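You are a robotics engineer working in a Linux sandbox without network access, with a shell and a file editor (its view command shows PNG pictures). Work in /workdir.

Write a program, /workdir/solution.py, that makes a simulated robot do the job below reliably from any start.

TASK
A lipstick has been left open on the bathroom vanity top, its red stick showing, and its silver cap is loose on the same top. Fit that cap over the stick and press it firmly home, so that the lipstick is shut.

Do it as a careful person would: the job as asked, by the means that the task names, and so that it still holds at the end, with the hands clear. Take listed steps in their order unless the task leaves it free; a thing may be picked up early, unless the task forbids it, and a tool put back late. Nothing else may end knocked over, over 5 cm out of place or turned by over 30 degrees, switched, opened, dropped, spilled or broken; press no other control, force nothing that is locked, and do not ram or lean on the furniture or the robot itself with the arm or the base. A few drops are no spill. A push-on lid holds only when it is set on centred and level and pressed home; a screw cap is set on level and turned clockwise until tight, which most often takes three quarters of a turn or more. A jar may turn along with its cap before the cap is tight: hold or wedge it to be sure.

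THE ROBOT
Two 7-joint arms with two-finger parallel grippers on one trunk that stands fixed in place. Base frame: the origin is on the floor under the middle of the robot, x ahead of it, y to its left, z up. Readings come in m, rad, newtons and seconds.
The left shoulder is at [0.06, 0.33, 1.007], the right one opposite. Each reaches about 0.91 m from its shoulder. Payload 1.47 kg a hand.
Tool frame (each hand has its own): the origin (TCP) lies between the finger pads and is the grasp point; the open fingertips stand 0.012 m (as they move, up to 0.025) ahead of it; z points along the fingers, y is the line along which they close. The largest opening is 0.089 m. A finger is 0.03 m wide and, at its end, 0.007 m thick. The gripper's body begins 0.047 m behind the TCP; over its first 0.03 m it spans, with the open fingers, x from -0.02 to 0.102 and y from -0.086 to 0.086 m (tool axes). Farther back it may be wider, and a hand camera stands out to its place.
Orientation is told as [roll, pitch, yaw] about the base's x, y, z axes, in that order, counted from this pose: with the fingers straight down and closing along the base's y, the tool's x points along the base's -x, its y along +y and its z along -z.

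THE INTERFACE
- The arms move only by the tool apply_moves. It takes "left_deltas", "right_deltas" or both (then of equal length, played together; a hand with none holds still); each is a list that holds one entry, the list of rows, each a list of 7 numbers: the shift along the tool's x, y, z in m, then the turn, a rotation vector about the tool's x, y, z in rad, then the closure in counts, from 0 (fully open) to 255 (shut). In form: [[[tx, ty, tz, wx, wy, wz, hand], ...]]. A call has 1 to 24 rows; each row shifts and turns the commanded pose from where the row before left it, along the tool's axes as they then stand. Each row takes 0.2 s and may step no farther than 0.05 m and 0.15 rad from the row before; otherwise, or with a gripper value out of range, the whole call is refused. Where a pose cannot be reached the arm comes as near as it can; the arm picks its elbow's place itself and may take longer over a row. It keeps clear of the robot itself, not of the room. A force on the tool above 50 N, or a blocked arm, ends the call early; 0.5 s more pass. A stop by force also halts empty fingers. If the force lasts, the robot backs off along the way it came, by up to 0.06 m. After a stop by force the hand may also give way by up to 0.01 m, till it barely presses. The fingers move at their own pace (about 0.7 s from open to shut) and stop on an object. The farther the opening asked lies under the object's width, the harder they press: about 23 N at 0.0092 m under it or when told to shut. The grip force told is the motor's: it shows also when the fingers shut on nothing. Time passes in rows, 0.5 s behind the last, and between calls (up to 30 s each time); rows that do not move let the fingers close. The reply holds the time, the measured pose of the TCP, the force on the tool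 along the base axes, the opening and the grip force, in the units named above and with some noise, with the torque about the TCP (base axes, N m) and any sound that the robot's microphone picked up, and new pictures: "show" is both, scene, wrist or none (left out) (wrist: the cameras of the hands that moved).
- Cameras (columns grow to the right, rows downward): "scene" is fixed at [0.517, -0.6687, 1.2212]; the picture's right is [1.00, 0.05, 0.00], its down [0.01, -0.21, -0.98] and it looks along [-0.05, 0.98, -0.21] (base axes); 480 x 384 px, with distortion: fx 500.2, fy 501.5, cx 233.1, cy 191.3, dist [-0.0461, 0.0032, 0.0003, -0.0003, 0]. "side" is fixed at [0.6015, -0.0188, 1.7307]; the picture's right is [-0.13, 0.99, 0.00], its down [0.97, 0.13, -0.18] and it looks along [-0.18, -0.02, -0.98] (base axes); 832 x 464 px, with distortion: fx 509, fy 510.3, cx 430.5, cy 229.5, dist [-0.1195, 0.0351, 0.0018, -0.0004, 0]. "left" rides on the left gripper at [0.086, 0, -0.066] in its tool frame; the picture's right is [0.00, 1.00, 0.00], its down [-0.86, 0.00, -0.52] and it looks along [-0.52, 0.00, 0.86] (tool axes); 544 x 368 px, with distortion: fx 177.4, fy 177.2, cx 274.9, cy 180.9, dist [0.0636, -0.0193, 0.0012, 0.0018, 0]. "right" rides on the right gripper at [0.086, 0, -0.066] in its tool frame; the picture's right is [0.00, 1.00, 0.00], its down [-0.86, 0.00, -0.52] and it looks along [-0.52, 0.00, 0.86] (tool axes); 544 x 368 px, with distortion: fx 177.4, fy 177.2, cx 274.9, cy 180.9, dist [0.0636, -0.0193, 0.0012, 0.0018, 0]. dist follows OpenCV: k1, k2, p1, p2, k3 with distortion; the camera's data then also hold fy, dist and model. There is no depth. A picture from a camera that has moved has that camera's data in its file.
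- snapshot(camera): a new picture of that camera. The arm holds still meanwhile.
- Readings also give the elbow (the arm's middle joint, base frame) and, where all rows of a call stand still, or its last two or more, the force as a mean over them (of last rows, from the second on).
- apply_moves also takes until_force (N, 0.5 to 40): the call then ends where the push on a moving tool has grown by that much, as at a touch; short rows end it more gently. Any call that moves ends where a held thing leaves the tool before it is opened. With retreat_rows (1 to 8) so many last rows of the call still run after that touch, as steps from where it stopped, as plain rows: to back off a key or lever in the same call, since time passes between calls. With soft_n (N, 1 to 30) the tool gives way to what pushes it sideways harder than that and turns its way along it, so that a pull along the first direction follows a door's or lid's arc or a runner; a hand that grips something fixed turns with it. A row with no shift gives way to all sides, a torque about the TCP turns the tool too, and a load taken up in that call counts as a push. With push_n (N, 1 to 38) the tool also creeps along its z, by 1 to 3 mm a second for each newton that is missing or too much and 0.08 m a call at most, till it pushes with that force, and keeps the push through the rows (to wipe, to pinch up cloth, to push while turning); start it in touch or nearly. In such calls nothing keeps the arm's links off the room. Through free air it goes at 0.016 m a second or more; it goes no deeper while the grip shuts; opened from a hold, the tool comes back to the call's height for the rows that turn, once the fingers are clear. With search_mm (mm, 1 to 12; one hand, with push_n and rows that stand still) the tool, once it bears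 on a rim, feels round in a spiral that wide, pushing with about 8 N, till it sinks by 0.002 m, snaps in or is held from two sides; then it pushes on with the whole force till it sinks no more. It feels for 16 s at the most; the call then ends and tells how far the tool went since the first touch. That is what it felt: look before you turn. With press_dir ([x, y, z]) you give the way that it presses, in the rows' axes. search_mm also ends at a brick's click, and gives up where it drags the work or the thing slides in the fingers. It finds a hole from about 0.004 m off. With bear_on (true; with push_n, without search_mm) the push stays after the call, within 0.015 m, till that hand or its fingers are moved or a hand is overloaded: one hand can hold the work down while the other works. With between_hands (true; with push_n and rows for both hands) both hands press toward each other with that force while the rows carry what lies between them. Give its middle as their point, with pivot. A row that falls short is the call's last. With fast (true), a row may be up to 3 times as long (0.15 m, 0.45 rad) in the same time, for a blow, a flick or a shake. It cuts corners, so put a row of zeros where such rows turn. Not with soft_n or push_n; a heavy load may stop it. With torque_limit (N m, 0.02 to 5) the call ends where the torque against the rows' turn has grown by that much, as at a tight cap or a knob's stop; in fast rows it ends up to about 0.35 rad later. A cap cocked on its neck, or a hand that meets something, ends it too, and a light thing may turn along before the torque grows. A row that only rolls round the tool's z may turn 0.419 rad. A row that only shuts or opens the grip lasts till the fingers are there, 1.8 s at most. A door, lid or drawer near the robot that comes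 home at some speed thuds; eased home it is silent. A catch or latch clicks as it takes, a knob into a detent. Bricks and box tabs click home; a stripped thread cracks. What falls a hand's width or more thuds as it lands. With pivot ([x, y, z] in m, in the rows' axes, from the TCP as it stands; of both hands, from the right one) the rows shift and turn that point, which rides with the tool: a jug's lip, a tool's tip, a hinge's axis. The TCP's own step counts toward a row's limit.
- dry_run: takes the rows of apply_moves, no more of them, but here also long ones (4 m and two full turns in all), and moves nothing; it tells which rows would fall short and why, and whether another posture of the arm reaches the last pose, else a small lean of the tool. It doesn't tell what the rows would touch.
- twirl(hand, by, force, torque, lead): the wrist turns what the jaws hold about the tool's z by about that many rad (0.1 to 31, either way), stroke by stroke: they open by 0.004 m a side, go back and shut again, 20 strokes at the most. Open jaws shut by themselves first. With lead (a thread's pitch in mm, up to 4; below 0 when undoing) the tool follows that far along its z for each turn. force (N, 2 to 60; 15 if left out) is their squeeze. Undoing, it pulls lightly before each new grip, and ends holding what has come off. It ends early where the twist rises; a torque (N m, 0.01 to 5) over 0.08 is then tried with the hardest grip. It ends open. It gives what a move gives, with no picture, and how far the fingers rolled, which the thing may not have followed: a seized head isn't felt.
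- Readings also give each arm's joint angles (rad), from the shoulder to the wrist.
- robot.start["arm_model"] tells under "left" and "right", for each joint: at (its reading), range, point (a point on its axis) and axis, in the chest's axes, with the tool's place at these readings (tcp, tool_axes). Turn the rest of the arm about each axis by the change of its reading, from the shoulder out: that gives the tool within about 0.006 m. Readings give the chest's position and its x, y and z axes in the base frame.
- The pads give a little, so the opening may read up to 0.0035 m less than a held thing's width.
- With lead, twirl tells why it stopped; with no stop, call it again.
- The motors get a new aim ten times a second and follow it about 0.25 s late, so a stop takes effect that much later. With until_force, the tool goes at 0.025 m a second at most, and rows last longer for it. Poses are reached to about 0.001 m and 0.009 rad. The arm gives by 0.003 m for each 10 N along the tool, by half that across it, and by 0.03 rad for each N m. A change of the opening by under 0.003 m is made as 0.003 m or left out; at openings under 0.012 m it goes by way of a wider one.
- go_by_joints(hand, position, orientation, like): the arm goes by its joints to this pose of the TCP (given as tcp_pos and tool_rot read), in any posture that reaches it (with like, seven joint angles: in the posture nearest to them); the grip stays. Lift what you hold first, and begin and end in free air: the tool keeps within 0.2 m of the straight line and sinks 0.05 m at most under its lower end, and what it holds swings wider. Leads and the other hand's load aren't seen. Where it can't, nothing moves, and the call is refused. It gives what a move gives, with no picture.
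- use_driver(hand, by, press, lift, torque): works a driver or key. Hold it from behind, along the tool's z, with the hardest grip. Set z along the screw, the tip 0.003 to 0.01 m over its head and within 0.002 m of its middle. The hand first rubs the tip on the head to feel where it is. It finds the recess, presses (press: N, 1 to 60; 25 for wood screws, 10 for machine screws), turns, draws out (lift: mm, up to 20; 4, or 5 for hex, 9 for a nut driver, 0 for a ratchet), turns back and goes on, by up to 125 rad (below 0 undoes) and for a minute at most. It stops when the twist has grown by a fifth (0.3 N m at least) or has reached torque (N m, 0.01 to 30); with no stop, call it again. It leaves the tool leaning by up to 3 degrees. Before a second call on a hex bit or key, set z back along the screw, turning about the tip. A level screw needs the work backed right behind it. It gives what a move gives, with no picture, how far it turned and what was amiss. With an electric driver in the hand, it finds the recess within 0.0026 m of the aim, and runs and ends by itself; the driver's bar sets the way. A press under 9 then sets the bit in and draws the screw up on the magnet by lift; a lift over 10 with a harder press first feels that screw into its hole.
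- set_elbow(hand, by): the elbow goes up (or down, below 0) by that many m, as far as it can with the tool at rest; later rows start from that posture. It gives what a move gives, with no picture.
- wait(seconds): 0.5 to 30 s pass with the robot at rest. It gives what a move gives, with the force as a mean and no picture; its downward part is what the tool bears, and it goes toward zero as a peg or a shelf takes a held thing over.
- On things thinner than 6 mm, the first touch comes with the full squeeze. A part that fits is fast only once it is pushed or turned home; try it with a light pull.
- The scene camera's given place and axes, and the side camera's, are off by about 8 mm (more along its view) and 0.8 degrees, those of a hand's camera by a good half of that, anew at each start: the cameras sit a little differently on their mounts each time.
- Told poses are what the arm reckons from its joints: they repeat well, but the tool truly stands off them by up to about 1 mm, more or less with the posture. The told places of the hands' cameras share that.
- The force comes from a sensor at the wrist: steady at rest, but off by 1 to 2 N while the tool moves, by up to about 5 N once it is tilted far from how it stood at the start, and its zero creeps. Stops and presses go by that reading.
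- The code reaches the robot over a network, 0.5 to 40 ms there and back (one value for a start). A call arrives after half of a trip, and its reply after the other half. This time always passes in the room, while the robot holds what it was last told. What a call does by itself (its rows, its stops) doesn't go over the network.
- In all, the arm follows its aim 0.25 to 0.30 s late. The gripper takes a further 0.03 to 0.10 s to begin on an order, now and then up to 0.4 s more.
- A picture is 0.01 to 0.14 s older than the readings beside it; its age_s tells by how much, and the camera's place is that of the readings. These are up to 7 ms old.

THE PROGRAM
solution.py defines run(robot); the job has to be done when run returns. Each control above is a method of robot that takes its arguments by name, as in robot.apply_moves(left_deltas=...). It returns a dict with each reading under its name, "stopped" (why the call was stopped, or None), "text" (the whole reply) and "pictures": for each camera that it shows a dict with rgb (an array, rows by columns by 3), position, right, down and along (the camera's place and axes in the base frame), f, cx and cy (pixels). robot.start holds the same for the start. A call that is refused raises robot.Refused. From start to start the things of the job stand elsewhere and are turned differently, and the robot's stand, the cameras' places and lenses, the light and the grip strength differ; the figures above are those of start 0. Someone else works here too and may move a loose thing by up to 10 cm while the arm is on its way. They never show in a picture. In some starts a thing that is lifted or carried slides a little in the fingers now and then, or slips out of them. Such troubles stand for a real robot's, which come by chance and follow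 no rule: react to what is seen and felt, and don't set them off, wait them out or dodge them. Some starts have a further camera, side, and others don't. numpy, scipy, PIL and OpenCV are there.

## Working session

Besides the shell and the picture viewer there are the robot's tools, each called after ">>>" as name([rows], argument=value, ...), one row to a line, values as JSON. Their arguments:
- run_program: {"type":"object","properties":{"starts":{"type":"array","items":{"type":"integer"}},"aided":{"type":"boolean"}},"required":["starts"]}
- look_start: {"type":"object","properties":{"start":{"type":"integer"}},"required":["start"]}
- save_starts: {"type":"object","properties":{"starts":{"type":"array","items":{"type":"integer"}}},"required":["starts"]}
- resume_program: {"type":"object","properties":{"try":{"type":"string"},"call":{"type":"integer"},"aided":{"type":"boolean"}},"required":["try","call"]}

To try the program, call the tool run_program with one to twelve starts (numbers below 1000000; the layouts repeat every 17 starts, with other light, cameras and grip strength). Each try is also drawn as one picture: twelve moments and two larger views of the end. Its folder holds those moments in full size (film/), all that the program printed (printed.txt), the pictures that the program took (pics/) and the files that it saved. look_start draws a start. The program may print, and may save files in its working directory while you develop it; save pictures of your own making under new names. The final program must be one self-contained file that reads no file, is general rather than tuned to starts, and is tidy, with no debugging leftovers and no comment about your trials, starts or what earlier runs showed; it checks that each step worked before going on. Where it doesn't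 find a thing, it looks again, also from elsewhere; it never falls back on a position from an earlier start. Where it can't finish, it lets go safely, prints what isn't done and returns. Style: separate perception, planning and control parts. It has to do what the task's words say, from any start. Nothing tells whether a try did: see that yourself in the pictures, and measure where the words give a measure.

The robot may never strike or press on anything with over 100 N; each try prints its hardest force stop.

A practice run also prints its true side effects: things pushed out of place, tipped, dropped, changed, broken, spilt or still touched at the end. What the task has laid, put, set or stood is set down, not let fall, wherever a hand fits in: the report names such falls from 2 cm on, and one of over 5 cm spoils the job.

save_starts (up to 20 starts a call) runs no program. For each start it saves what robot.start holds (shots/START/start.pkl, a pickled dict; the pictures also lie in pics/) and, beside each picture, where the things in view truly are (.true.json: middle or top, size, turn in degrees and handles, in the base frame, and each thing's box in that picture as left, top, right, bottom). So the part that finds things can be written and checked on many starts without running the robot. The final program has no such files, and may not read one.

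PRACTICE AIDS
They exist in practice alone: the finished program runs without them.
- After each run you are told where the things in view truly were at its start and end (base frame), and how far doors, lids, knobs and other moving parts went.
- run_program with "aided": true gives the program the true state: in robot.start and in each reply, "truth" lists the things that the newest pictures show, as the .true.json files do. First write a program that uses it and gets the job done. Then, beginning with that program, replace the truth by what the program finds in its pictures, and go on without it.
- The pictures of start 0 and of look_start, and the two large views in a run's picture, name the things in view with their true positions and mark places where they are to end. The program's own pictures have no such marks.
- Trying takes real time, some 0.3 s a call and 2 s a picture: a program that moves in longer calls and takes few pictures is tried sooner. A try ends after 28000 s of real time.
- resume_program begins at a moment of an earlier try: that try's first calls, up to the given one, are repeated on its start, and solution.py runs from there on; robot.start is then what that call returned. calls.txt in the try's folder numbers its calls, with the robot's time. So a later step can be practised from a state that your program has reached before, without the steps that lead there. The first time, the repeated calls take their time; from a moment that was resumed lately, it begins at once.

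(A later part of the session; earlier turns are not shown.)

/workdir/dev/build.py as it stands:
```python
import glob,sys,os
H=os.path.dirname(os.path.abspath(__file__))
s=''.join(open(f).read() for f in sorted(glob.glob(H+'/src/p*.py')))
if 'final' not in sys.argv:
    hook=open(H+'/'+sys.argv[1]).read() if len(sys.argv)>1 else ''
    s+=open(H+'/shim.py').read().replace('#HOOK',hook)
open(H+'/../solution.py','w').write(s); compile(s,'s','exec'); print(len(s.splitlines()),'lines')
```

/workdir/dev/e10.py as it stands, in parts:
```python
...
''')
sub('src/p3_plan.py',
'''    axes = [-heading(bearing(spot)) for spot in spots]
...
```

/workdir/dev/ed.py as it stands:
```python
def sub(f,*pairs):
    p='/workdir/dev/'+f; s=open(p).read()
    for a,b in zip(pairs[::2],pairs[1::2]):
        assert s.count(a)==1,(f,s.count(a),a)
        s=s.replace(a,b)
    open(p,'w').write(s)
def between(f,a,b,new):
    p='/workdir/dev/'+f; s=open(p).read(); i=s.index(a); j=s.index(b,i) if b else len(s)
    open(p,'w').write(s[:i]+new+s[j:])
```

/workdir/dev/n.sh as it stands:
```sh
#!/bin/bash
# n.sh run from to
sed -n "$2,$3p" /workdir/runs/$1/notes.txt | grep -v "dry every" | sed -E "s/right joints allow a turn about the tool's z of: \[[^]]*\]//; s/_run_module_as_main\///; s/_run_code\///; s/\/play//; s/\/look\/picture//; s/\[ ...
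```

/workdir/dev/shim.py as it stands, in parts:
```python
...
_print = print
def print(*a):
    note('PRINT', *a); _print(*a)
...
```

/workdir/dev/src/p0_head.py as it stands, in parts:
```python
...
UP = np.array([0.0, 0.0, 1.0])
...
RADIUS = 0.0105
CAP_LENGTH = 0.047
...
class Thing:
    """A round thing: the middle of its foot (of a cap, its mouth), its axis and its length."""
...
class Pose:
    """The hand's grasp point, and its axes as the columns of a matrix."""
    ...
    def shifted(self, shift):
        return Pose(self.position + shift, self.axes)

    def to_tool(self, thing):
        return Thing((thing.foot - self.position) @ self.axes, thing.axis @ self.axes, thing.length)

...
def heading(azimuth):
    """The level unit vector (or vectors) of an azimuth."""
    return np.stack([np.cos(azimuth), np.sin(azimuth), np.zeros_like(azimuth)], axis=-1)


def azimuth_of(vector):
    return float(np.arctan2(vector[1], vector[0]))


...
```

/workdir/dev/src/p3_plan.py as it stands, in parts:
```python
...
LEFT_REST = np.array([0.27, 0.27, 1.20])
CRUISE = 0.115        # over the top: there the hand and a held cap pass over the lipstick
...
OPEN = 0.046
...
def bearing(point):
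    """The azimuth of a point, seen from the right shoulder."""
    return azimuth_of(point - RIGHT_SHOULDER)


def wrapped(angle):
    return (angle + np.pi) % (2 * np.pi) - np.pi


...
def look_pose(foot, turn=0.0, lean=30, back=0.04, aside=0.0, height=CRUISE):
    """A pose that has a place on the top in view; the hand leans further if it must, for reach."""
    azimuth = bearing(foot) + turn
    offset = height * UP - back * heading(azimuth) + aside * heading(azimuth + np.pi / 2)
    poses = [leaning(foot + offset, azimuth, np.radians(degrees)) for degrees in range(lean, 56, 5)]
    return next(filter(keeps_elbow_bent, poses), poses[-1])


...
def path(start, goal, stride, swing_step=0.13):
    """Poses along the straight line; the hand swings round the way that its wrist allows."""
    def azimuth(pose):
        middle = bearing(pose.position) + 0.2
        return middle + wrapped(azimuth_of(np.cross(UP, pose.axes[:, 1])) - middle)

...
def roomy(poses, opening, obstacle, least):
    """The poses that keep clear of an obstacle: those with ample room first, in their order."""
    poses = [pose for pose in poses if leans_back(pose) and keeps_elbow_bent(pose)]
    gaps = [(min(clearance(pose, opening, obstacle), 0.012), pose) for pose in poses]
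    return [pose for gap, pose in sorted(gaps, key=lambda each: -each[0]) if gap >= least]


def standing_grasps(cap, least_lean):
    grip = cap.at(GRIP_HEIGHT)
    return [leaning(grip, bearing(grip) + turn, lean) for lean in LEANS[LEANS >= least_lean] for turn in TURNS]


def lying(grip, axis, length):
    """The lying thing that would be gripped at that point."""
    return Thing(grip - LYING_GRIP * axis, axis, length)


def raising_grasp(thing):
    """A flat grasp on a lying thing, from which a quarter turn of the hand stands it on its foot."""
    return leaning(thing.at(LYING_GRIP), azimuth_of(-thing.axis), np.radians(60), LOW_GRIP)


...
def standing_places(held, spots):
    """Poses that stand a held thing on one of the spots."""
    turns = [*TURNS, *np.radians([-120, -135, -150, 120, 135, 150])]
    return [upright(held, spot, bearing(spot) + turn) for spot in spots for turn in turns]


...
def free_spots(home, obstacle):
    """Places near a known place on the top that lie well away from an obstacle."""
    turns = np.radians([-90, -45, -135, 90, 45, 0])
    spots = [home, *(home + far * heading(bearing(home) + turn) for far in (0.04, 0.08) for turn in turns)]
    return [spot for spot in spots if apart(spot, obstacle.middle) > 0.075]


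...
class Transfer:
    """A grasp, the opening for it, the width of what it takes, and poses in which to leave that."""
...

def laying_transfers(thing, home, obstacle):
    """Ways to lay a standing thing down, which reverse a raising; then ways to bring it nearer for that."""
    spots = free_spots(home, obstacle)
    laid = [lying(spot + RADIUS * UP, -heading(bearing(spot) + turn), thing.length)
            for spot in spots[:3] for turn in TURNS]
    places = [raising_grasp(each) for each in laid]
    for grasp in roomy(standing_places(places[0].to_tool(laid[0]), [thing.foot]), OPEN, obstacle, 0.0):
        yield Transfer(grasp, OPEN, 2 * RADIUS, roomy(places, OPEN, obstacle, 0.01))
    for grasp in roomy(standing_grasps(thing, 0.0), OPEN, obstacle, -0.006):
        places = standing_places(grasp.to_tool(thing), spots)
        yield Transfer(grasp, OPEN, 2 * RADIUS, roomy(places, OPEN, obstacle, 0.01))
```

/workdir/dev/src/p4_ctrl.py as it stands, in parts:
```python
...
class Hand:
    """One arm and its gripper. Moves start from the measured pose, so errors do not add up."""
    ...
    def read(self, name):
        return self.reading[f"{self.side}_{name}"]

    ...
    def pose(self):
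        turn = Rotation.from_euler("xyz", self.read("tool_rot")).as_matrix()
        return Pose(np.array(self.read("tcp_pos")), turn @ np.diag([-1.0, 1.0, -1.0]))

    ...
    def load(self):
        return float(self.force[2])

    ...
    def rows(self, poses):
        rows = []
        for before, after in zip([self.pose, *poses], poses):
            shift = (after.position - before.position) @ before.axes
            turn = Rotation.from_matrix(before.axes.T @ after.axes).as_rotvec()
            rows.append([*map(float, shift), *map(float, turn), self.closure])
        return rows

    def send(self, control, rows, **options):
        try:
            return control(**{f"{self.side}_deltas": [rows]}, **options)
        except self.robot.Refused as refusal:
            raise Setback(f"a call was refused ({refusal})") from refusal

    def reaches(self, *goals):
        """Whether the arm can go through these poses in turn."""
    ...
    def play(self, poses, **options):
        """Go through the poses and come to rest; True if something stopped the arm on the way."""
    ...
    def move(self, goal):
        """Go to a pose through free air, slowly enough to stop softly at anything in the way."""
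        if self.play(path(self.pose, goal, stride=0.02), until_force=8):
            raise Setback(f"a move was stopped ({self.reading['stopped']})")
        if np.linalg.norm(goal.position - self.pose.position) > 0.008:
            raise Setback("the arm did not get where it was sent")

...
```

>>> run_program(starts=[0,5,8], aided=true)

```text
start 0: the program ran to its end; ended at 613 s after 306 calls; force stops 0; side effects: none; picture: runs/019_start0/film.png
truly, at the start (base frame, m): lipstick middle [0.668, 0.058, 0.893], turned -74.0 degrees; vanity light switch middle [0.706, 0.233, 1.196], turned to -0.0 degrees (shut 0.0, open 44.0); lipstick cap middle [0.58, -0.09, 0.883], turned -90.0 degrees; exhaust fan switch middle [0.754, 0.233, 1.196], turned to -0.0 degrees (shut 0.0, open 44.0)
truly, at the end (base frame, m): lipstick middle [0.669, 0.058, 0.893], turned -73.0 degrees; lipstick cap middle [0.669, 0.058, 0.91], turned 84.0 degrees; left tip-out tray middle [0.473, -0.273, 0.717], turned to -0.0 degrees (shut 0.0, open 40.0); vanity light switch middle [0.706, 0.233, 1.196], turned to -0.0 degrees (shut 0.0, open 44.0)
truly, parts that move: vanity light switch turns from 0 (shut) to 44 (open) degrees: -0 at the start, -0 to -0 on the way, -0 at the end; exhaust fan switch turns from 0 (shut) to 44 (open) degrees: -0 at the start, -0 to -0 on the way, -0 at the end; left tip-out tray turns from 0 (shut) to 40 (open) degrees: -0 at the start, -0 to -0 on the way, -0 at the end; left vanity drawer slides from 0 (shut) to 328 (open) mm: 0 at the start, 0 to 0 on the way, 0 at the end; basin stopper slides from 0 (shut) to 15 (open) mm: 0 at the start, 0 to 0 on the way, 0 at the end
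case flip 0 0
Setback: the arm did not get where it was sent.
Setback: a move was stopped (stopped in row 7 (right hand): the held thing left the tool; the commanded pose is now the measured one).
Done: the cap is on the lipstick and pressed home.
pics 65 t 613.5 real 828

start 5: the program ran to its end; ended at 262 s after 157 calls; force stops 0; side effects: none; picture: runs/019_start5/film.png
truly, at the start (base frame, m): lipstick middle [0.613, 0.077, 0.893], turned 136.0 degrees; vanity light switch middle [0.706, 0.283, 1.196], turned to -0.0 degrees (shut 0.0, open 44.0); lipstick cap middle [0.58, -0.04, 0.883], turned -90.0 degrees; exhaust fan switch middle [0.754, 0.283, 1.196], turned to -0.0 degrees (shut 0.0, open 44.0)
truly, at the end (base frame, m): lipstick middle [0.613, 0.077, 0.893], turned 135.0 degrees; lipstick cap middle [0.613, 0.077, 0.91], turned -84.0 degrees; left tip-out tray middle [0.473, -0.223, 0.717], turned to -0.0 degrees (shut 0.0, open 40.0); vanity light switch middle [0.706, 0.283, 1.196], turned to -0.0 degrees (shut 0.0, open 44.0)
truly, parts that move: vanity light switch turns from 0 (shut) to 44 (open) degrees: -0 at the start, -0 to -0 on the way, -0 at the end; exhaust fan switch turns from 0 (shut) to 44 (open) degrees: -0 at the start, -0 to -0 on the way, -0 at the end; left tip-out tray turns from 0 (shut) to 40 (open) degrees: -0 at the start, -0 to -0 on the way, -0 at the end; left vanity drawer slides from 0 (shut) to 328 (open) mm: 0 at the start, 0 to 0 on the way, 0 at the end; basin stopper slides from 0 (shut) to 15 (open) mm: 0 at the start, 0 to 0 on the way, 0 at the end
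case flip 0.09 0.04
Setback: the arm did not get where it was sent.
Done: the cap is on the lipstick and pressed home.
pics 29 t 261.6 real 380

start 8: the program ran to its end; ended at 269 s after 156 calls; force stops 0; side effects: none; picture: runs/019_start8/film.png
truly, at the start (base frame, m): lipstick middle [0.671, 0.048, 0.893], turned 61.0 degrees; lipstick cap middle [0.53, 0.01, 0.883], turned -90.0 degrees; vanity light switch middle [0.656, 0.333, 1.196], turned to -0.0 degrees (shut 0.0, open 44.0); exhaust fan switch middle [0.704, 0.333, 1.196], turned to -0.0 degrees (shut 0.0, open 44.0); left tip-out tray middle [0.423, -0.173, 0.717], turned to -0.0 degrees (shut 0.0, open 40.0)
truly, at the end (base frame, m): lipstick middle [0.671, 0.047, 0.893], turned 60.0 degrees; lipstick cap middle [0.671, 0.047, 0.91], turned -94.0 degrees; left tip-out tray middle [0.423, -0.173, 0.717], turned to -0.0 degrees (shut 0.0, open 40.0); vanity light switch middle [0.656, 0.333, 1.196], turned to -0.0 degrees (shut 0.0, open 44.0); exhaust fan switch middle [0.704, 0.333, 1.196], turned to -0.0 degrees (shut 0.0, open 44.0)
truly, parts that move: vanity light switch turns from 0 (shut) to 44 (open) degrees: -0 at the start, -0 to -0 on the way, -0 at the end; exhaust fan switch turns from 0 (shut) to 44 (open) degrees: -0 at the start, -0 to -0 on the way, -0 at the end; left tip-out tray turns from 0 (shut) to 40 (open) degrees: -0 at the start, -0 to -0 on the way, -0 at the end; left vanity drawer slides from 0 (shut) to 328 (open) mm: 0 at the start, 0 to 0 on the way, 0 at the end; basin stopper slides from 0 (shut) to 15 (open) mm: 0 at the start, 0 to 0 on the way, 0 at the end
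case place 0.045 0.5
Setback: the arm did not get where it was sent.
Done: the cap is on the lipstick and pressed home.
pics 29 t 269.0 real 393
```

```bash
cd /workdir/dev; for r in 019_start0 019_start5; do echo == $r; n=$(grep -n -i "did not get" /workdir/runs/$r/notes.txt | head -1 | cut -d: -f1); ./n.sh $r $((n-16)) $((n+3)) 330; done; cat shim.py
```

```text
== 019_start0
= find_stick T[668.56  57.74 859.  ]^
= fit_shifted T[580.32 -90.12 859.  ]^ s0.95 w-0.24
= fit_cap T[580.32 -90.12 859.  ]^ s0.95 w-0.24
= end_darkness 0.4099358320236206
    84.3 pick_up/transfer/travel/move [ 579.4 -107.2  974. ] [-0.002, -0.483, 1.564] el [ 0.17 -0.29  1.28] F [0.9, -0.3, 0.2] op 0.0465 0.0
    85.5 pick_up/transfer/travel/move [ 578.9 -107.2  973.7] [-0.007, -0.52, 1.485] el [ 0.16 -0.3   1.28] F [0.81, -0.52, 0.79] op 0.0465 0.0
    87.7 _real/pick_up/transfer/move [ 578.8 -107.1  942.4] [0.005, -0.527, 1.48] el [ 0.17 -0.29  1.28] F [0.83, -0.55, 0.21] op 0.0465 0.2
    90.8 pick_up/transfer/take/lower [ 578.7 -107.   890.8] [-0.003, -0.527, 1.484] el [ 0.19 -0.28  1.27] F [0.32, -0.6, 0.46] op 0.0465 0.0
    92.3 pick_up/transfer/take/grip [ 578.9 -107.   891. ] [-0.004, -0.527, 1.475] el [ 0.19 -0.28  1.27] F [0.51, -0.7, 0.53] op 0.0206 23.1
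    96.5 pick_up/transfer/rise/move [ 578.4 -106.8  974. ] [-0.004, -0.527, 1.475] el [ 0.16 -0.3   1.29] F [0.42, -0.69, 0.28] op 0.0206 23.1
   101.9 transfer/set_down/travel/move [574.  -96.3 974.2] [-0.004, 0.771, -3.072] el [ 0.11 -0.31  1.3 ] F [-0.6, -0.6, -0.1] op 0.0206 22.7
   104.0 transfer/set_down/travel/move [571.7 -91.3 974.2] [0.005, 1.045, -2.717] el [ 0.12 -0.3   1.3 ] F [0.21, -1.24, 0.18] op 0.0206 23.1
   104.7 pick_up/transfer/set_down/move [571.6 -91.4 974. ] [0.003, 1.045, -2.717] el [ 0.12 -0.3   1.3 ] F [0.2, -1.0, 0.0] op 0.0206 23.1 right hand out of reach, approached as far as the arm can: row 1 (row 1: joint 5, 7 at its end (1 is at the sh
PRINT Setback: the arm did not get where it was sent.
   110.1 let_go/set_down/travel/move [ 577.8 -104.9  974.7] [-0.005, -0.26, 1.831] el [ 0.19 -0.28  1.27] F [0.0, -0.3, 0.4] op 0.0206 22.4
   112.0 let_go/set_down/travel/move [ 579.3 -107.5  974. ] [-0.005, -0.527, 1.478] el [ 0.16 -0.3   1.28] F [0.37, -0.48, 0.51] op 0.0206 23.2
   115.5 _real/let_go/set_down/move [ 578.6 -106.8  911.2] [-0.005, -0.527, 1.478] el [ 0.18 -0.29  1.28] F [0.7, -0.78, 0.27] op 0.0206 23.3
== 019_start5
= find_stick T[613.27  75.74 858.4 ]^
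= fit_shifted T[579.66 -40.4  858.4 ]^ s0.95 w-0.22
= fit_cap T[579.66 -40.4  858.4 ]^ s0.95 w-0.22
= end_darkness 0.04786550998687744
    78.2 pick_up/transfer/travel/move [580.3 -58.5 972.9] [0.004, -0.487, 1.635] el [ 0.19 -0.27  1.27] F [0.2, 0.1, -0.1] op 0.0464 0.1
    79.3 pick_up/transfer/travel/move [580.  -58.5 973.2] [0.003, -0.522, 1.557] el [ 0.18 -0.28  1.27] F [0.18, 0.04, -0.04] op 0.0464 0.1
    81.5 _real/pick_up/transfer/move [579.1 -57.3 940.9] [-0.003, -0.525, 1.551] el [ 0.18 -0.27  1.27] F [0.33, 0.11, 0.03] op 0.0464 0.1
    84.5 pick_up/transfer/take/lower [579.3 -57.2 891.2] [-0.002, -0.526, 1.56] el [ 0.2  -0.27  1.26] F [0.14, 0.13, 0.18] op 0.0464 0.1
    86.0 pick_up/transfer/take/grip [579.3 -57.2 891.4] [-0.004, -0.526, 1.56] el [ 0.2  -0.27  1.26] F [0.07, 0.06, 0.24] op 0.0204 27.8
    90.2 pick_up/transfer/rise/move [579.8 -57.1 973.9] [-0.004, -0.526, 1.56] el [ 0.18 -0.28  1.28] F [0.03, 0.09, 0.03] op 0.0204 28.1
    95.6 transfer/set_down/travel/move [572.7 -46.6 973.2] [0.0, 0.77, -2.991] el [ 0.12 -0.29  1.3 ] F [-0.1, 0.3, -0.2] op 0.0204 28.3
    97.7 transfer/set_down/travel/move [570.7 -43.4 972.7] [-0.003, 1.037, -2.648] el [ 0.14 -0.29  1.29] F [-0.02, -0.18, -0.17] op 0.0204 27.9
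    99.1 pick_up/transfer/set_down/move [570.6 -43.1 956.2] [-0.002, 1.044, -2.645] el [ 0.14 -0.29  1.29] F [-0.1, 0.0, -0.1] op 0.0204 27.5 right hand out of reach, approached as far as the arm can: row 2 (row 2: joint 5, 7 at its end (1 is at the sh
PRINT Setback: the arm did not get where it was sent.
   100.8 set_down/travel/rise/move [570.4 -42.9 973.6] [-0.002, 1.046, -2.646] el [ 0.14 -0.29  1.29] F [0.0, 0.2, -0.14] op 0.0204 27.8
   106.1 let_go/set_down/travel/move [578.3 -55.4 973.9] [0.002, -0.25, 1.915] el [ 0.2  -0.26  1.26] F [0.5, 0.2, 0.0] op 0.0204 28.0
   108.0 let_go/set_down/travel/move [580.  -58.1 974.1] [-0.005, -0.524, 1.559] el [ 0.18 -0.28  1.28] F [0.5, 0.12, 0.09] op 0.0204 27.9


# ---------------------------------------------------------------- dev shim
import pickle, traceback, time as _time
np.set_printoptions(precision=2, suppress=True, linewidth=220)
_LOG = []; _T = {}; _NOTES = []
def note(*a):
    _NOTES.append(' '.join(str(x) for x in a))
class _Rec:
    def __init__(s, robot):
        s._r = robot; s.start = robot.start; s.Refused = robot.Refused; s.last = robot.start; s._tr(robot.start)
    def _tr(s, rep):
        tr = rep.get('truth')
        if tr:
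            for t in (tr['things'] if isinstance(tr, dict) else tr): _T[t['name']] = t
    def __getattr__(s, name):
        f = getattr(s._r, name)
        def call(**kw):
            rep = f(**kw); s._tr(rep)
            stack = [x.name for x in traceback.extract_stack()[:-1] if x.name not in ('run', '<module>', 'call', 'wrapper', '<genexpr>', '_run', 'next_step', '_run_module_as_main', '_run_code', 'play', 'send', 'attempt', 'try_move', 'look', 'picture', 'views_from')][-6:]
            if name == 'snapshot':
                l = s.last
                _LOG.append(dict(tag='%d' % len(_LOG), stack=stack, pic=rep['pictures'][kw['camera']], truth=dict(_T), p=np.array(l['right_tcp_pos']),
                                 R=Rotation.from_euler('xyz', l['right_tool_rot']).as_matrix() @ np.diag([-1., 1, -1]), op=l['right_opening']))
                note('  pic', len(_LOG) - 1, '/'.join(stack), *[(n[-3:], _T[n]['centre'], _T[n]['tilt']) for n in ('lipstick', 'lipstick cap') if n in _T])
            elif name == 'dry_run': note('  dry', rep['text'][:300].replace('\n', ' | '))
            else:
                s.last = rep
                extra = [x[:110] for x in rep['text'].split('\n') if not x.startswith(('left_', 'right_', 'chest', 't:', 'right joints', 'left joints'))]
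                note('  %6.1f' % rep['t'], '/'.join(stack[-4:]), np.round(np.array(rep['right_tcp_pos']) * 1e3, 1), rep['right_tool_rot'], 'el', np.round(rep['right_elbow'],2), 'F', rep.get('right_mean force', rep['right_contact_force']), 'op', rep['right_opening'], rep['right_gripper_force'], *extra)
            return rep
        return call
def _fmt(x):
    if isinstance(x, Fit): return '%s s%.2f w%.2f' % (_fmt(x.thing), x.score, x.swell)
    if isinstance(x, Thing): return 'T%s%s' % (x.foot * 1e3, x.axis * 1e3)
    if isinstance(x, (tuple, list)): return '(' + ', '.join(_fmt(y) for y in x) + ')'
    if isinstance(x, np.ndarray): return str(x * 1e3)
    return str(x)
def _watch(name):
    f = globals()[name]
    def wrapper(*a, **k):
        r = f(*a, **k); note('=', name, _fmt(r)); return r
    globals()[name] = wrapper
for _n in 'calibrate locate_lipstick find_stick triangulate_stick likely_caps fit_cap fit_shifted fit_held_top fit_held_mouth measure_held_cap end_darkness'.split():
    if _n in globals(): _watch(_n)
_print = print
def print(*a):
    note('PRINT', *a); _print(*a)
_real = run
#HOOK
def run(robot):
    t0 = _time.time(); rec = _Rec(robot)
    try: _real(rec)
    except BaseException: note(traceback.format_exc()); raise
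    finally:
        pickle.dump(_LOG, open('log.pkl', 'wb')); open('notes.txt', 'w').write('\n'.join(_NOTES) + '\n')
        _print('pics', len(_LOG), 't', rec.last['t'], 'real %.0f' % (_time.time() - t0))
```

```bash
cd /workdir/dev; r=019_start0; n=$(grep -n -i "did not get" /workdir/runs/$r/notes.txt | head -1 | cut -d: -f1); sed -n "$((n-8)),$((n))p" /workdir/runs/$r/notes.txt | cut -c1-400; ls /workdir/runs/$r; grep -n "" /workdir/runs/$r/calls.txt | sed -n 50,80p | cut -c1-250; python - <<'EOF'
import pickle,glob
s=pickle.load(open(sorted(glob.glob('/workdir/shots/*/start.pkl'))[0],'rb'))
for j in s['arm_model']['right']['joints'] if 'joints' in s['arm_model']['right'] else s['arm_model']['right']: print(j)
EOF
```

```text
    87.7 _real/pick_up/transfer/move [ 578.8 -107.1  942.4] [0.005, -0.527, 1.48] el [ 0.17 -0.29  1.28] F [0.83, -0.55, 0.21] op 0.0465 0.2
    90.8 pick_up/transfer/take/lower [ 578.7 -107.   890.8] [-0.003, -0.527, 1.484] el [ 0.19 -0.28  1.27] F [0.32, -0.6, 0.46] op 0.0465 0.0
    92.3 pick_up/transfer/take/grip [ 578.9 -107.   891. ] [-0.004, -0.527, 1.475] el [ 0.19 -0.28  1.27] F [0.51, -0.7, 0.53] op 0.0206 23.1
    96.5 pick_up/transfer/rise/move [ 578.4 -106.8  974. ] [-0.004, -0.527, 1.475] el [ 0.16 -0.3   1.29] F [0.42, -0.69, 0.28] op 0.0206 23.1
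  dry every row is in reach
   101.9 transfer/set_down/travel/move [574.  -96.3 974.2] [-0.004, 0.771, -3.072] el [ 0.11 -0.31  1.3 ] F [-0.6, -0.6, -0.1] op 0.0206 22.7
   104.0 transfer/set_down/travel/move [571.7 -91.3 974.2] [0.005, 1.045, -2.717] el [ 0.12 -0.3   1.3 ] F [0.21, -1.24, 0.18] op 0.0206 23.1
   104.7 pick_up/transfer/set_down/move [571.6 -91.4 974. ] [0.003, 1.045, -2.717] el [ 0.12 -0.3   1.3 ] F [0.2, -1.0, 0.0] op 0.0206 23.1 right hand out of reach, approached as far as the arm can: row 1 (row 1: joint 5, 7 at its end (1 is at the sh
PRINT Setback: the arm did not get where it was sent.
calls.txt
film
film.png
log.pkl
notes.txt
pics
printed.txt
solution.py
50:50 90.8 s apply_moves
51:51 92.3 s apply_moves
52:52 96.5 s apply_moves
53:53 96.5 s dry_run
54:54 101.9 s apply_moves
55:55 104.0 s apply_moves
56:56 104.7 s apply_moves
57:57 110.1 s apply_moves
58:58 112.0 s apply_moves
59:59 115.5 s apply_moves
60:60 120.9 s apply_moves
61:61 122.2 s apply_moves
62:62 126.4 s apply_moves
63:63 126.4 s dry_run
64:64 135.0 s apply_moves
65:65 136.0 s apply_moves
66:66 136.0 s snapshot
67:67 136.0 s dry_run
68:68 143.0 s apply_moves
69:69 143.0 s snapshot
70:70 143.1 s dry_run
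71:71 150.1 s apply_moves
72:72 150.2 s snapshot
73:73 150.2 s dry_run
74:74 157.3 s apply_moves
75:75 157.3 s snapshot
76:76 157.6 s dry_run
77:77 166.0 s apply_moves
78:78 166.0 s snapshot
79:79 166.1 s dry_run
80:80 168.7 s apply_moves
at
range
point
axis
slides
tcp
tool_axes
```

```bash
cd /workdir/dev; cat > hook_x1.py <<'EOF'
def _real(robot):
    h = Hand(robot, 'right'); h.closure = 255
    def show(tag): _print(tag, h.pose.position, h.read('joint angles'), h.read('elbow'))
    show('start')
    goal = Pose(np.array([.5717, -.0913, .9742]), Rotation.from_euler('xyz', [0.005, 1.045, -2.717]).as_matrix() @ np.diag([-1., 1, -1]))
    low = goal.shifted(-0.1 * UP)
    def dry(goals, stride, sw):
        poses = [h.pose]
        for g in goals: poses += path(poses[-1], g, stride, sw)
        _print('dry', len(poses) - 1, h.send(robot.dry_run, h.rows(poses[1:]))['text'][:600])
    dry([goal, low], .3, .7); dry([goal, low], .3, .3)
    ps = path(h.pose, goal, .02)
    for k in range(0, len(ps), 8):
        h.play(ps[k:k + 8]); show(k)
    dry([low], .3, .7); dry([low], .02, .7)
    h.play(path(h.pose, low.shifted(.03 * UP), .02), until_force=8); show('down'); _print(h.reading['text'][:900])
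    h.reading = robot.set_elbow(hand='right', by=-0.05); show('elbow')
    dry([low], .3, .7)
    h.play(path(h.pose, low.shifted(.03 * UP), .02), until_force=8); show('down'); _print(h.reading['text'][:900])
EOF
python build.py hook_x1.py; python - <<'EOF'
import pickle,glob
s=pickle.load(open(sorted(glob.glob('/workdir/shots/*/start.pkl'))[0],'rb'))
print(s['arm_model']['right']['range'])
EOF
```

```text
1365 lines
[[-3.05433, 3.05433], [-2.02458, 2.05949], [-3.05433, 3.05433], [-0.05236, 3.15905], [-3.05433, 3.05433], [-1.65806, 3.10669], [-3.05433, 3.05433]]
```

>>> resume_program(try="019_start0", call=52)

```text
start 0: the program ran to its end; ended at 113 s after 12 calls; force stops 0; side effects: lipstick red/cap tipped; lipstick red/cap is still touched; picture: runs/020_start0/film.png
truly, at the start (base frame, m): lipstick middle [0.668, 0.058, 0.893], turned -74.0 degrees; vanity light switch middle [0.706, 0.233, 1.196], turned to -0.0 degrees (shut 0.0, open 44.0); lipstick cap middle [0.58, -0.09, 0.883], turned -90.0 degrees; exhaust fan switch middle [0.754, 0.233, 1.196], turned to -0.0 degrees (shut 0.0, open 44.0)
truly, at the end (base frame, m): lipstick middle [0.668, 0.058, 0.893], turned -74.0 degrees; lipstick cap middle [0.578, -0.087, 0.887], turned 114.0 degrees; left vanity drawer middle [0.626, 0.096, 0.706], slid to 0.0 (shut 0.0, open 0.328); left tip-out tray middle [0.473, -0.273, 0.717], turned to -0.0 degrees (shut 0.0, open 40.0); hand soap bottle middle [0.932, -0.03, 0.934], turned 145.0 degrees; vanity light switch middle [0.706, 0.233, 1.196], turned to -0.0 degrees (shut 0.0, open 44.0); basin stopper middle [0.707, -0.475, 0.726], slid to 0.0 (shut 0.0, open 0.015)
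truly, parts that move: vanity light switch turns from 0 (shut) to 44 (open) degrees: -0 at the start, -0 to -0 on the way, -0 at the end; exhaust fan switch turns from 0 (shut) to 44 (open) degrees: -0 at the start, -0 to -0 on the way, -0 at the end; left tip-out tray turns from 0 (shut) to 40 (open) degrees: -0 at the start, -0 to -0 on the way, -0 at the end; left vanity drawer slides from 0 (shut) to 328 (open) mm: 0 at the start, 0 to 0 on the way, 0 at the end; basin stopper slides from 0 (shut) to 15 (open) mm: 0 at the start, 0 to 0 on the way, 0 at the end
.1   0.97] [0.524, 0.326, -0.169, 1.606, 0.152, 1.227, 1.398] [0.1879, -0.2659, 1.2681]
8 [ 0.57 -0.1   0.97] [0.656, 0.19, -0.145, 1.857, -0.323, 0.948, 1.199] [0.1489, -0.2711, 1.2848]
16 [ 0.57 -0.09  0.97] [0.628, 0.002, -0.206, 2.269, -1.098, 0.278, 1.34] [0.108, -0.3078, 1.2999]
24 [ 0.57 -0.09  0.97] [0.506, 0.044, -0.082, 2.14, -3.009, 0.084, 3.011] [0.1189, -0.3021, 1.297]
dry 1 every row is in reach
dry 6 every row is in reach
down [ 0.57 -0.09  0.9 ] [0.36, 0.155, 0.075, 2.231, -3.061, 0.29, 3.067] [0.1489, -0.2921, 1.288]
t: 110.6
left_tcp_pos: [0.2704, 0.2707, 1.2004]
left_tool_rot: [-0.002, 0.0, -0.004]
left_contact_force: [0.0, 0.2, -0.1]
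left_mean force: [0.1, 0.11, 0.05]
left_torque: [-0.01, 0.01, 0.0]
left_opening: 0.0889
left_gripper_force: 0.1
left_joint angles: [0.852, -0.777, -0.255, 1.953, -0.188, 1.943, -2.546]
left_elbow: [-0.042, 0.4659, 1.2511]
right_tcp_pos: [0.5712, -0.0911, 0.9037]
right_tool_rot: [-0.004, 1.047, -2.73]
right_contact_force: [-0.4, -0.9, 0.4]
right_mean force: [-0.04, -1.0, 0.2]
right_torque: [0.07, -0.02, 0.07]
right_opening: 0.0206
right_gripper_force: 23.0
right_joint angles: [0.36, 0.155, 0.075, 2.231, -3.061, 0.29, 3.067]
right_elbow: [0.1489, -0.2921, 1.288]
right joints allow a turn about the tool's z of: [0.0, -5.934]
chest position: [0.0, 0.0002, 1.007]
chest axes: [[1.0, 0.0, 0.0], [0.0, 1.0, 0.0], [0.0, 0.0, 1.0]]
elbow [ 0.57 -0.09  0.9 ] [0.361, 0.154, 0.075, 2.231, -3.06, 0.29, 3.065] [0.1489, -0.2921, 1.288]
dry 1 every row is in reach
down [ 0.57 -0.09  0.9 ] [0.367, 0.157, 0.072, 2.225, -3.04, 0.284, 3.04] [0.1501, -0.2918, 1.2879]
t: 112.7
left_tcp_pos: [0.2704, 0.2707, 1.2004]
left_tool_rot: [-0.002, 0.0, -0.004]
left_contact_force: [0.2, 0.4, -0.2]
left_mean force: [0.13, 0.04, 0.05]
left_torque: [-0.05, 0.04, 0.0]
left_opening: 0.0889
left_gripper_force: 0.1
left_joint angles: [0.852, -0.777, -0.255, 1.953, -0.188, 1.943, -2.546]
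left_elbow: [-0.042, 0.4659, 1.2511]
right_tcp_pos: [0.5715, -0.0901, 0.9039]
right_tool_rot: [0.014, 1.044, -2.716]
right_contact_force: [-0.1, -0.4, 0.6]
right_mean force: [-0.22, -0.65, 0.56]
right_torque: [0.02, 0.03, 0.02]
right_opening: 0.0206
right_gripper_force: 23.0
right_joint angles: [0.367, 0.157, 0.072, 2.225, -3.04, 0.284, 3.04]
right_elbow: [0.1501, -0.2918, 1.2879]
right joints allow a turn about the tool's z of: [0.0, -5.934]
chest position: [0.0, 0.0002, 1.007]
chest axes: [[1.0, 0.0, 0.0], [0.0, 1.0, 0.0], [0.0, 0.0, 1.0]]
pics 0 t 112.7 real 30
```

```bash
cd /workdir/dev; cat > hook_x2.py <<'EOF'
def _real(robot):
    h = Hand(robot, 'right'); o = Hand(robot, 'left'); o.move(replace(o.pose, position=LEFT_REST))
    top = 0.86
    def j(): return np.round(h.read('joint angles')[4:], 1)
    def go(p):
        h.play(path(h.pose, p, 0.045, 0.14)); return '' if np.linalg.norm(p.position - h.pose.position) < 0.008 else 'SHORT'
    over = lambda p: p.shifted((top + CRUISE - p.position[2]) * UP)
    for xy in ((0.52, -0.12), (0.60, -0.10)):
        spot = np.array([*xy, top])
        for miss in (-25, -12, -5, 0, 5, 12, 25):
            go(look_pose(spot)); a = j()
            thing = lying(spot + RADIUS * UP, -heading(bearing(spot) + np.radians(miss)), CAP_LENGTH)
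            g = raising_grasp(thing)
            r1 = go(over(g)); b = j(); r2 = go(g.shifted(0.055 * UP)); c = j(); go(over(g))
            pl = next(p for p in roomy(standing_places(g.to_tool(thing), [spot]), OPEN, Thing(spot + (0, 1, 0), UP, .06), 0) if h.reaches(over(p), p))
            r3 = go(over(pl)); d = j(); r4 = go(pl.shifted(0.055 * UP)); go(over(pl)); go(look_pose(spot)); e = j()
            _print(xy, miss, a, b, r1, c, r2, d, r3, r4, e)
EOF
python build.py hook_x2.py
```

```text
1363 lines
```

>>> run_program(starts=[0], aided=true)

```text
start 0: the program ran to its end; ended at 303 s after 156 calls; force stops 0; side effects: none; picture: runs/021_start0/film.png
truly, at the start (base frame, m): lipstick middle [0.668, 0.058, 0.893], turned -74.0 degrees; vanity light switch middle [0.706, 0.233, 1.196], turned to -0.0 degrees (shut 0.0, open 44.0); lipstick cap middle [0.58, -0.09, 0.883], turned -90.0 degrees; exhaust fan switch middle [0.754, 0.233, 1.196], turned to -0.0 degrees (shut 0.0, open 44.0)
truly, at the end (base frame, m): lipstick middle [0.668, 0.058, 0.893], turned -74.0 degrees; lipstick cap middle [0.58, -0.09, 0.883], turned -90.0 degrees; left tip-out tray middle [0.473, -0.273, 0.717], turned to -0.0 degrees (shut 0.0, open 40.0); left vanity drawer middle [0.626, 0.096, 0.706], slid to 0.0 (shut 0.0, open 0.328); hand soap bottle middle [0.932, -0.03, 0.934], turned 145.0 degrees; vanity light switch middle [0.706, 0.233, 1.196], turned to -0.0 degrees (shut 0.0, open 44.0)
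truly, parts that move: vanity light switch turns from 0 (shut) to 44 (open) degrees: -0 at the start, -0 to -0 on the way, -0 at the end; exhaust fan switch turns from 0 (shut) to 44 (open) degrees: -0 at the start, -0 to -0 on the way, -0 at the end; left tip-out tray turns from 0 (shut) to 40 (open) degrees: -0 at the start, -0 to -0 on the way, -0 at the end; left vanity drawer slides from 0 (shut) to 328 (open) mm: 0 at the start, 0 to 0 on the way, 0 at the end; basin stopper slides from 0 (shut) to 15 (open) mm: 0 at the start, 0 to 0 on the way, 0 at the end
(0.52, -0.12) -25 [-0.   0.4  0. ] [-0.4 -0.3  1.1]  [-0.3 -0.3  1.2]  [0.5 0.9 1.6]   [-1.   0.6  0.7]
(0.52, -0.12) -12 [-1.   0.6  0.7] [-2.2  0.4  2.1]  [-2.3  0.5  2.3]  [0.6 0.9 1.6]   [-0.8  0.5  0.6]
(0.52, -0.12) -5 [-0.8  0.5  0.6] [-2.4  0.2  2.3]  [-2.6  0.3  2.5]  [0.6 0.9 1.5]   [-0.5  0.4  0.4]
(0.52, -0.12) 0 [-0.5  0.4  0.4] [-2.3  0.5  1.7]  [-2.4  0.5  1.8]  [0.  0.8 2. ]   [-1.1  0.8  0.8]
(0.52, -0.12) 5 [-1.1  0.8  0.8] [-2.3  0.4  1.5]  [-2.4  0.5  1.6]  [-0.1  0.8  2.1]   [-1.2  0.9  0.8]
(0.52, -0.12) 12 [-1.2  0.9  0.8] [-2.2  0.4  1.2]  [-2.3  0.5  1.2]  [-0.4  0.9  2.3]   [-1.3  1.   0.9]
(0.52, -0.12) 25 [-1.3  1.   0.9] [-1.8  0.4  0.5]  [-2.   0.4  0.5]  [-0.7  1.   2.5]   [-1.4  1.2  0.9]
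(0.6, -0.1) -25 [-1.5  1.2  0.9] [-2.1  1.2  1.8]  [-2.2  1.2  1.8]  [-1.   1.3  2.6]   [-1.6  1.4  0.9]
(0.6, -0.1) -12 [-1.6  1.3  0.9] [-2.3  1.2  1.4]  [-2.4  1.2  1.5]  [-1.3  1.5  2.7]   [-1.7  1.6  0.9]
(0.6, -0.1) -5 [-1.7  1.6  0.9] [-2.4  1.2  1.1]  [-2.5  1.2  1.2]  [-1.5  1.7  2.7]   [-1.7  1.6  0.9]
(0.6, -0.1) 0 [-1.7  1.6  0.9] [-2.4  1.2  1. ]  [-2.4  1.1  1. ]  [-1.4  1.7  2.7]   [-1.8  1.6  0.9]
(0.6, -0.1) 5 [-1.7  1.6  0.8] [-2.3  1.1  0.9]  [-2.4  1.   1. ]  [-1.4  1.6  2.7]   [-1.7  1.6  0.9]
(0.6, -0.1) 12 [-1.7  1.6  0.9] [-2.2  0.9  0.7]  [-2.3  0.9  0.8]  [-1.3  1.6  2.7]   [-1.7  1.6  0.9]
(0.6, -0.1) 25 [-1.7  1.6  0.9] [-1.9  0.8  0.4]  [-2.   0.7  0.4]  [-1.2  1.4  2.7]   [-1.7  1.5  0.9]
pics 0 t 303.1 real 334
```

```bash
cd /workdir/dev; cat > e11.py <<'EOF'
from ed import *
between('src/p3_plan.py','def laying_transfers','',
'''def laying_transfers(thing, home, obstacle):
    """Ways to lay a standing thing down, which reverse a raising; then ways to bring it nearer for that.

    The hand stops short of the arm's own plane, where the flat wrist would be straight and wind up.
    """
    spots = free_spots(home, obstacle)
    laid = lying(home, heading(0.0), thing.length)
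    held = raising_grasp(laid).to_tool(laid)
    for grasp in roomy(standing_places(held, [thing.foot]), OPEN, obstacle, 0.0):
        side = np.sign(wrapped(camera_azimuth(grasp) - bearing(thing.foot)))
        places = [raising_grasp(lying(spot + RADIUS * UP, -heading(bearing(spot) + turn), thing.length))
                  for spot, turn in product(spots, side * np.radians([45, 25]))]
        yield Transfer(grasp, OPEN, 2 * RADIUS, roomy(places, OPEN, obstacle, 0.01))
    for grasp in roomy(standing_grasps(thing, 0.0), OPEN, obstacle, -0.006):
        places = standing_places(grasp.to_tool(thing), spots)
        yield Transfer(grasp, OPEN, 2 * RADIUS, roomy(places, OPEN, obstacle, 0.01))


''')
sub('src/p3_plan.py',
'''def wrapped(angle):
''','''def camera_azimuth(pose):
    """The azimuth of the side on which the hand has its camera."""
    return azimuth_of(np.cross(UP, pose.axes[:, 1]))


def wrapped(angle):
''',
'wrapped(azimuth_of(np.cross(UP, pose.axes[:, 1])) - middle)','wrapped(camera_azimuth(pose) - middle)')
EOF
python e11.py; python build.py hook_mix2.py
```

```text
1394 lines
```

>>> run_program(starts=[0,4,5,8], aided=true)

```text
start 0: the program ran to its end; ended at 704 s after 343 calls; force stops 0; side effects: none; picture: runs/022_start0/film.png
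truly, at the start (base frame, m): lipstick middle [0.668, 0.058, 0.893], turned -74.0 degrees; vanity light switch middle [0.706, 0.233, 1.196], turned to -0.0 degrees (shut 0.0, open 44.0); lipstick cap middle [0.58, -0.09, 0.883], turned -90.0 degrees; exhaust fan switch middle [0.754, 0.233, 1.196], turned to -0.0 degrees (shut 0.0, open 44.0)
truly, at the end (base frame, m): lipstick middle [0.668, 0.057, 0.893], turned -74.0 degrees; lipstick cap middle [0.668, 0.057, 0.91], turned -35.0 degrees; left tip-out tray middle [0.473, -0.273, 0.717], turned to -0.0 degrees (shut 0.0, open 40.0); vanity light switch middle [0.706, 0.233, 1.196], turned to -0.0 degrees (shut 0.0, open 44.0)
truly, parts that move: vanity light switch turns from 0 (shut) to 44 (open) degrees: -0 at the start, -0 to -0 on the way, -0 at the end; exhaust fan switch turns from 0 (shut) to 44 (open) degrees: -0 at the start, -0 to -0 on the way, -0 at the end; left tip-out tray turns from 0 (shut) to 40 (open) degrees: -0 at the start, -0 to -0 on the way, -0 at the end; left vanity drawer slides from 0 (shut) to 328 (open) mm: 0 at the start, 0 to 0 on the way, 0 at the end; basin stopper slides from 0 (shut) to 15 (open) mm: 0 at the start, 0 to 0 on the way, 0 at the end
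case flip 0 0
{'ick': ([0.668, 0.058, 0.893], 0), 'cap': ([0.579, -0.091, 0.883], 180)}
Setback: staged.
Done: the cap is on the lipstick and pressed home.
pics 70 t 704.4 real 1116

start 4: the program ran to its end; ended at 608 s after 305 calls; force stops 0; side effects: none; picture: runs/022_start4/film.png
truly, at the start (base frame, m): lipstick middle [0.572, 0.002, 0.893], turned 14.0 degrees; vanity light switch middle [0.706, 0.233, 1.196], turned to -0.0 degrees (shut 0.0, open 44.0); lipstick cap middle [0.58, -0.09, 0.883], turned -90.0 degrees
truly, at the end (base frame, m): lipstick middle [0.571, 0.002, 0.893], turned 15.0 degrees; lipstick cap middle [0.571, 0.002, 0.91], turned -78.0 degrees; left tip-out tray middle [0.473, -0.273, 0.717], turned to -0.0 degrees (shut 0.0, open 40.0); vanity light switch middle [0.706, 0.233, 1.196], turned to -0.0 degrees (shut 0.0, open 44.0)
truly, parts that move: vanity light switch turns from 0 (shut) to 44 (open) degrees: -0 at the start, -0 to -0 on the way, -0 at the end; left tip-out tray turns from 0 (shut) to 40 (open) degrees: -0 at the start, -0 to -0 on the way, -0 at the end; left vanity drawer slides from 0 (shut) to 328 (open) mm: 0 at the start, 0 to 0 on the way, 0 at the end; hand soap bottle pump slides from 0 (shut) to 8 (open) mm: -0 at the start, -0 to -0 on the way, -0 at the end; basin stopper slides from 0 (shut) to 15 (open) mm: 0 at the start, 0 to 0 on the way, 0 at the end
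case flip 0.07 0.0
{'ick': ([0.572, 0.002, 0.893], 0), 'cap': ([0.649, -0.094, 0.871], 90)}
Setback: staged.
Done: the cap is on the lipstick and pressed home.
pics 64 t 607.6 real 933

start 5: the program ran to its end; ended at 707 s after 344 calls; force stops 0; side effects: none; picture: runs/022_start5/film.png
truly, at the start (base frame, m): lipstick middle [0.613, 0.077, 0.893], turned 136.0 degrees; vanity light switch middle [0.706, 0.283, 1.196], turned to -0.0 degrees (shut 0.0, open 44.0); lipstick cap middle [0.58, -0.04, 0.883], turned -90.0 degrees; exhaust fan switch middle [0.754, 0.283, 1.196], turned to -0.0 degrees (shut 0.0, open 44.0)
truly, at the end (base frame, m): lipstick middle [0.612, 0.077, 0.893], turned 135.0 degrees; lipstick cap middle [0.612, 0.077, 0.91], turned -83.0 degrees; left tip-out tray middle [0.473, -0.223, 0.717], turned to -0.0 degrees (shut 0.0, open 40.0); vanity light switch middle [0.706, 0.283, 1.196], turned to -0.0 degrees (shut 0.0, open 44.0)
truly, parts that move: vanity light switch turns from 0 (shut) to 44 (open) degrees: -0 at the start, -0 to -0 on the way, -0 at the end; exhaust fan switch turns from 0 (shut) to 44 (open) degrees: -0 at the start, -0 to -0 on the way, -0 at the end; left tip-out tray turns from 0 (shut) to 40 (open) degrees: -0 at the start, -0 to -0 on the way, -0 at the end; left vanity drawer slides from 0 (shut) to 328 (open) mm: 0 at the start, 0 to 0 on the way, 0 at the end; basin stopper slides from 0 (shut) to 15 (open) mm: 0 at the start, 0 to 0 on the way, 0 at the end
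case flip 0.09 0.04
{'ick': ([0.613, 0.077, 0.893], 0), 'cap': ([0.669, -0.001, 0.884], 180)}
Setback: staged.
Done: the cap is on the lipstick and pressed home.
pics 70 t 707.4 real 1149

start 8: the program ran to its end; ended at 635 s after 276 calls; force stops 0; side effects: lipstick red/cap tipped; picture: runs/022_start8/film.png
truly, at the start (base frame, m): lipstick middle [0.671, 0.048, 0.893], turned 61.0 degrees; lipstick cap middle [0.53, 0.01, 0.883], turned -90.0 degrees; vanity light switch middle [0.656, 0.333, 1.196], turned to -0.0 degrees (shut 0.0, open 44.0); exhaust fan switch middle [0.704, 0.333, 1.196], turned to -0.0 degrees (shut 0.0, open 44.0); left tip-out tray middle [0.423, -0.173, 0.717], turned to -0.0 degrees (shut 0.0, open 40.0)
truly, at the end (base frame, m): lipstick middle [0.671, 0.048, 0.893], turned 61.0 degrees; left tip-out tray middle [0.423, -0.173, 0.717], turned to -0.0 degrees (shut 0.0, open 40.0); vanity light switch middle [0.656, 0.333, 1.196], turned to -0.0 degrees (shut 0.0, open 44.0); lipstick cap middle [0.704, 0.08, 0.871], turned 135.0 degrees; exhaust fan switch middle [0.704, 0.333, 1.196], turned to -0.0 degrees (shut 0.0, open 44.0)
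truly, parts that move: vanity light switch turns from 0 (shut) to 44 (open) degrees: -0 at the start, -0 to -0 on the way, -0 at the end; exhaust fan switch turns from 0 (shut) to 44 (open) degrees: -0 at the start, -0 to -0 on the way, -0 at the end; left tip-out tray turns from 0 (shut) to 40 (open) degrees: -0 at the start, -0 to -0 on the way, -0 at the end; left vanity drawer slides from 0 (shut) to 328 (open) mm: 0 at the start, 0 to 0 on the way, 0 at the end; basin stopper slides from 0 (shut) to 15 (open) mm: 0 at the start, 0 to 0 on the way, 0 at the end; hand soap bottle pump slides from 0 (shut) to 8 (open) mm: -0 at the start, -0 to -0 on the way, -0 at the end; faucet lever turns from 0 (shut) to 25 (open) degrees: -0 at the start, -0 to -0 on the way, -0 at the end
case place 0.045 0.5
{'ick': ([0.671, 0.048, 0.893], 0), 'cap': ([0.704, 0.08, 0.871], 90)}
Setback: staged.
Setback: the hand has no way to the cap.
Setback: the hand has no way to what has fallen over.
Setback: the hand has no way to what has fallen over.
Setback: the hand has no way to what has fallen over.
Setback: the hand has no way to what has fallen over.
Setback: the hand has no way to what has fallen over.
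Setback: the hand has no way to what has fallen over.
Not done: the lipstick is not shut.
pics 82 t 635.4 real 883
```

```bash
cd /workdir/dev; python build.py final; cat > lint.py <<'EOF'
import ast,re,collections
s=open('/workdir/solution.py').read(); t=ast.parse(s)
names=collections.Counter()
for n in ast.walk(t):
    if isinstance(n,ast.Name) and isinstance(n.ctx,ast.Load): names[n.id]+=1
    if isinstance(n,ast.Attribute) and isinstance(n.ctx,ast.Load): names[n.attr]+=1
defs=set()
for n in ast.walk(t):
    if isinstance(n,(ast.FunctionDef,ast.ClassDef)): defs.add(n.name)
    if isinstance(n,ast.Name) and isinstance(n.ctx,ast.Store): defs.add(n.id)
    if isinstance(n,ast.Attribute) and isinstance(n.ctx,ast.Store): defs.add(n.attr)
    if isinstance(n,ast.alias): defs.add(n.asname or n.name)
    if isinstance(n,ast.arg): defs.add(n.arg)
print('unused',sorted(d for d in defs if not names[d]))
for i,l in enumerate(s.splitlines(),1):
    if len(l)>110: print(i,len(l),l)
print([ (n.name, n.end_lineno-n.lineno+1) for n in ast.walk(t) if isinstance(n,ast.FunctionDef) and n.end_lineno-n.lineno>27])
EOF
python lint.py; grep -n "PRINT\|left the tool" /workdir/runs/015_start109/notes.txt | cut -c1-230
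```

```text
1299 lines
unused ['_', '__init__']
489 114     return [middle for middle in middles if all(lies_on_plain_top(view, middle, top) for view in (first, second))]
684 111     return [leaning(grip, bearing(grip) + turn, lean) for lean in LEANS[LEANS >= least_lean] for turn in TURNS]
717 112     return sorted(poses, key=lambda pose: not roomy([raising_grasp(pose.to_base(held))], OPEN, obstacle, 0.012))
1226 111             if apart(before.position, after.position) > 0.004 or before.axes[:, 2] @ after.axes[:, 2] < 0.9995:
[('outline', 43), ('line_up', 31)]
105:    96.6 line_up/travel/rise/move [579.8 -42.4 975.3] [0.0, 0.524, -2.641] el [ 0.14 -0.3   1.29] F [-0.01, -0.04, 0.01] op 0.0 22.8 stopped in row 6 (right hand): the held thing left the tool; the commanded pose is now the me
106:PRINT Setback: a move was stopped (stopped in row 6 (right hand): the held thing left the tool; the commanded pose is now the measured one).
175:   181.3 stand_up/set_down/move [588.8 -37.2 947.1] [0.005, -0.002, -2.639] el [ 0.21 -0.23  1.24] F [0.0, 0.0, 0.0] op 0.0 22.1 stopped in row 2 (right hand): the held thing left the tool; the commanded pose is now the measur
176:PRINT Setback: a move was stopped (stopped in row 2 (right hand): the held thing left the tool; the commanded pose is now the measured one).
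239:   265.6 stand_up/set_down/travel/move [583.7 -53.2 974.2] [0.002, -0.183, 1.995] el [ 0.18 -0.13  1.19] F [0.0, 0.0, 0.1] op 0.0 21.0 stopped in row 23 (right hand): the held thing left the tool; the commanded pose is now the
240:PRINT Setback: a move was stopped (stopped in row 23 (right hand): the held thing left the tool; the commanded pose is now the measured one).
374:   434.4 set_down/travel/rise/move [569.5 -45.2 962.7] [0.0, 1.047, -2.655] el [ 0.04 -0.14  1.23] F [0.0, -0.1, 0.6] op 0.0 23.0 stopped in row 5 (right hand): the held thing left the tool; the commanded pose is now the measu
375:PRINT Setback: a move was stopped (stopped in row 5 (right hand): the held thing left the tool; the commanded pose is now the measured one).
442:   515.0 stand_up/set_down/travel/move [588.6 -44.9 974.9] [0.004, 0.564, 2.845] el [ 0.05 -0.07  1.16] F [0.2, 0.0, 0.5] op 0.0 22.7 heard: thud stopped in row 9 (right hand): the held thing left the tool; the commanded pose 
443:PRINT Setback: a move was stopped (stopped in row 9 (right hand): the held thing left the tool; the commanded pose is now the measured one).
513:   594.9 stand_up/set_down/travel/move [591.8 -40.1 974.1] [-0.002, -0.002, -2.068] el [ 0.18 -0.14  1.21] F [0.3, 0.1, -0.1] op 0.0 20.7 stopped in row 12 (right hand): the held thing left the tool; the commanded pose is now 
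514:PRINT Setback: a move was stopped (stopped in row 12 (right hand): the held thing left the tool; the commanded pose is now the measured one).
723:   852.6 put_on/line_up/travel/move [603.4 -29.4 974.2] [0.005, 0.522, -2.634] el [ 0.08 -0.11  1.21] F [-0.2, -0.1, 0.1] op 0.0 20.8 stopped in row 2 (right hand): the held thing left the tool; the commanded pose is now the m
724:PRINT Setback: a move was stopped (stopped in row 2 (right hand): the held thing left the tool; the commanded pose is now the measured one).
1009:PRINT Done: the cap is on the lipstick and pressed home.
```

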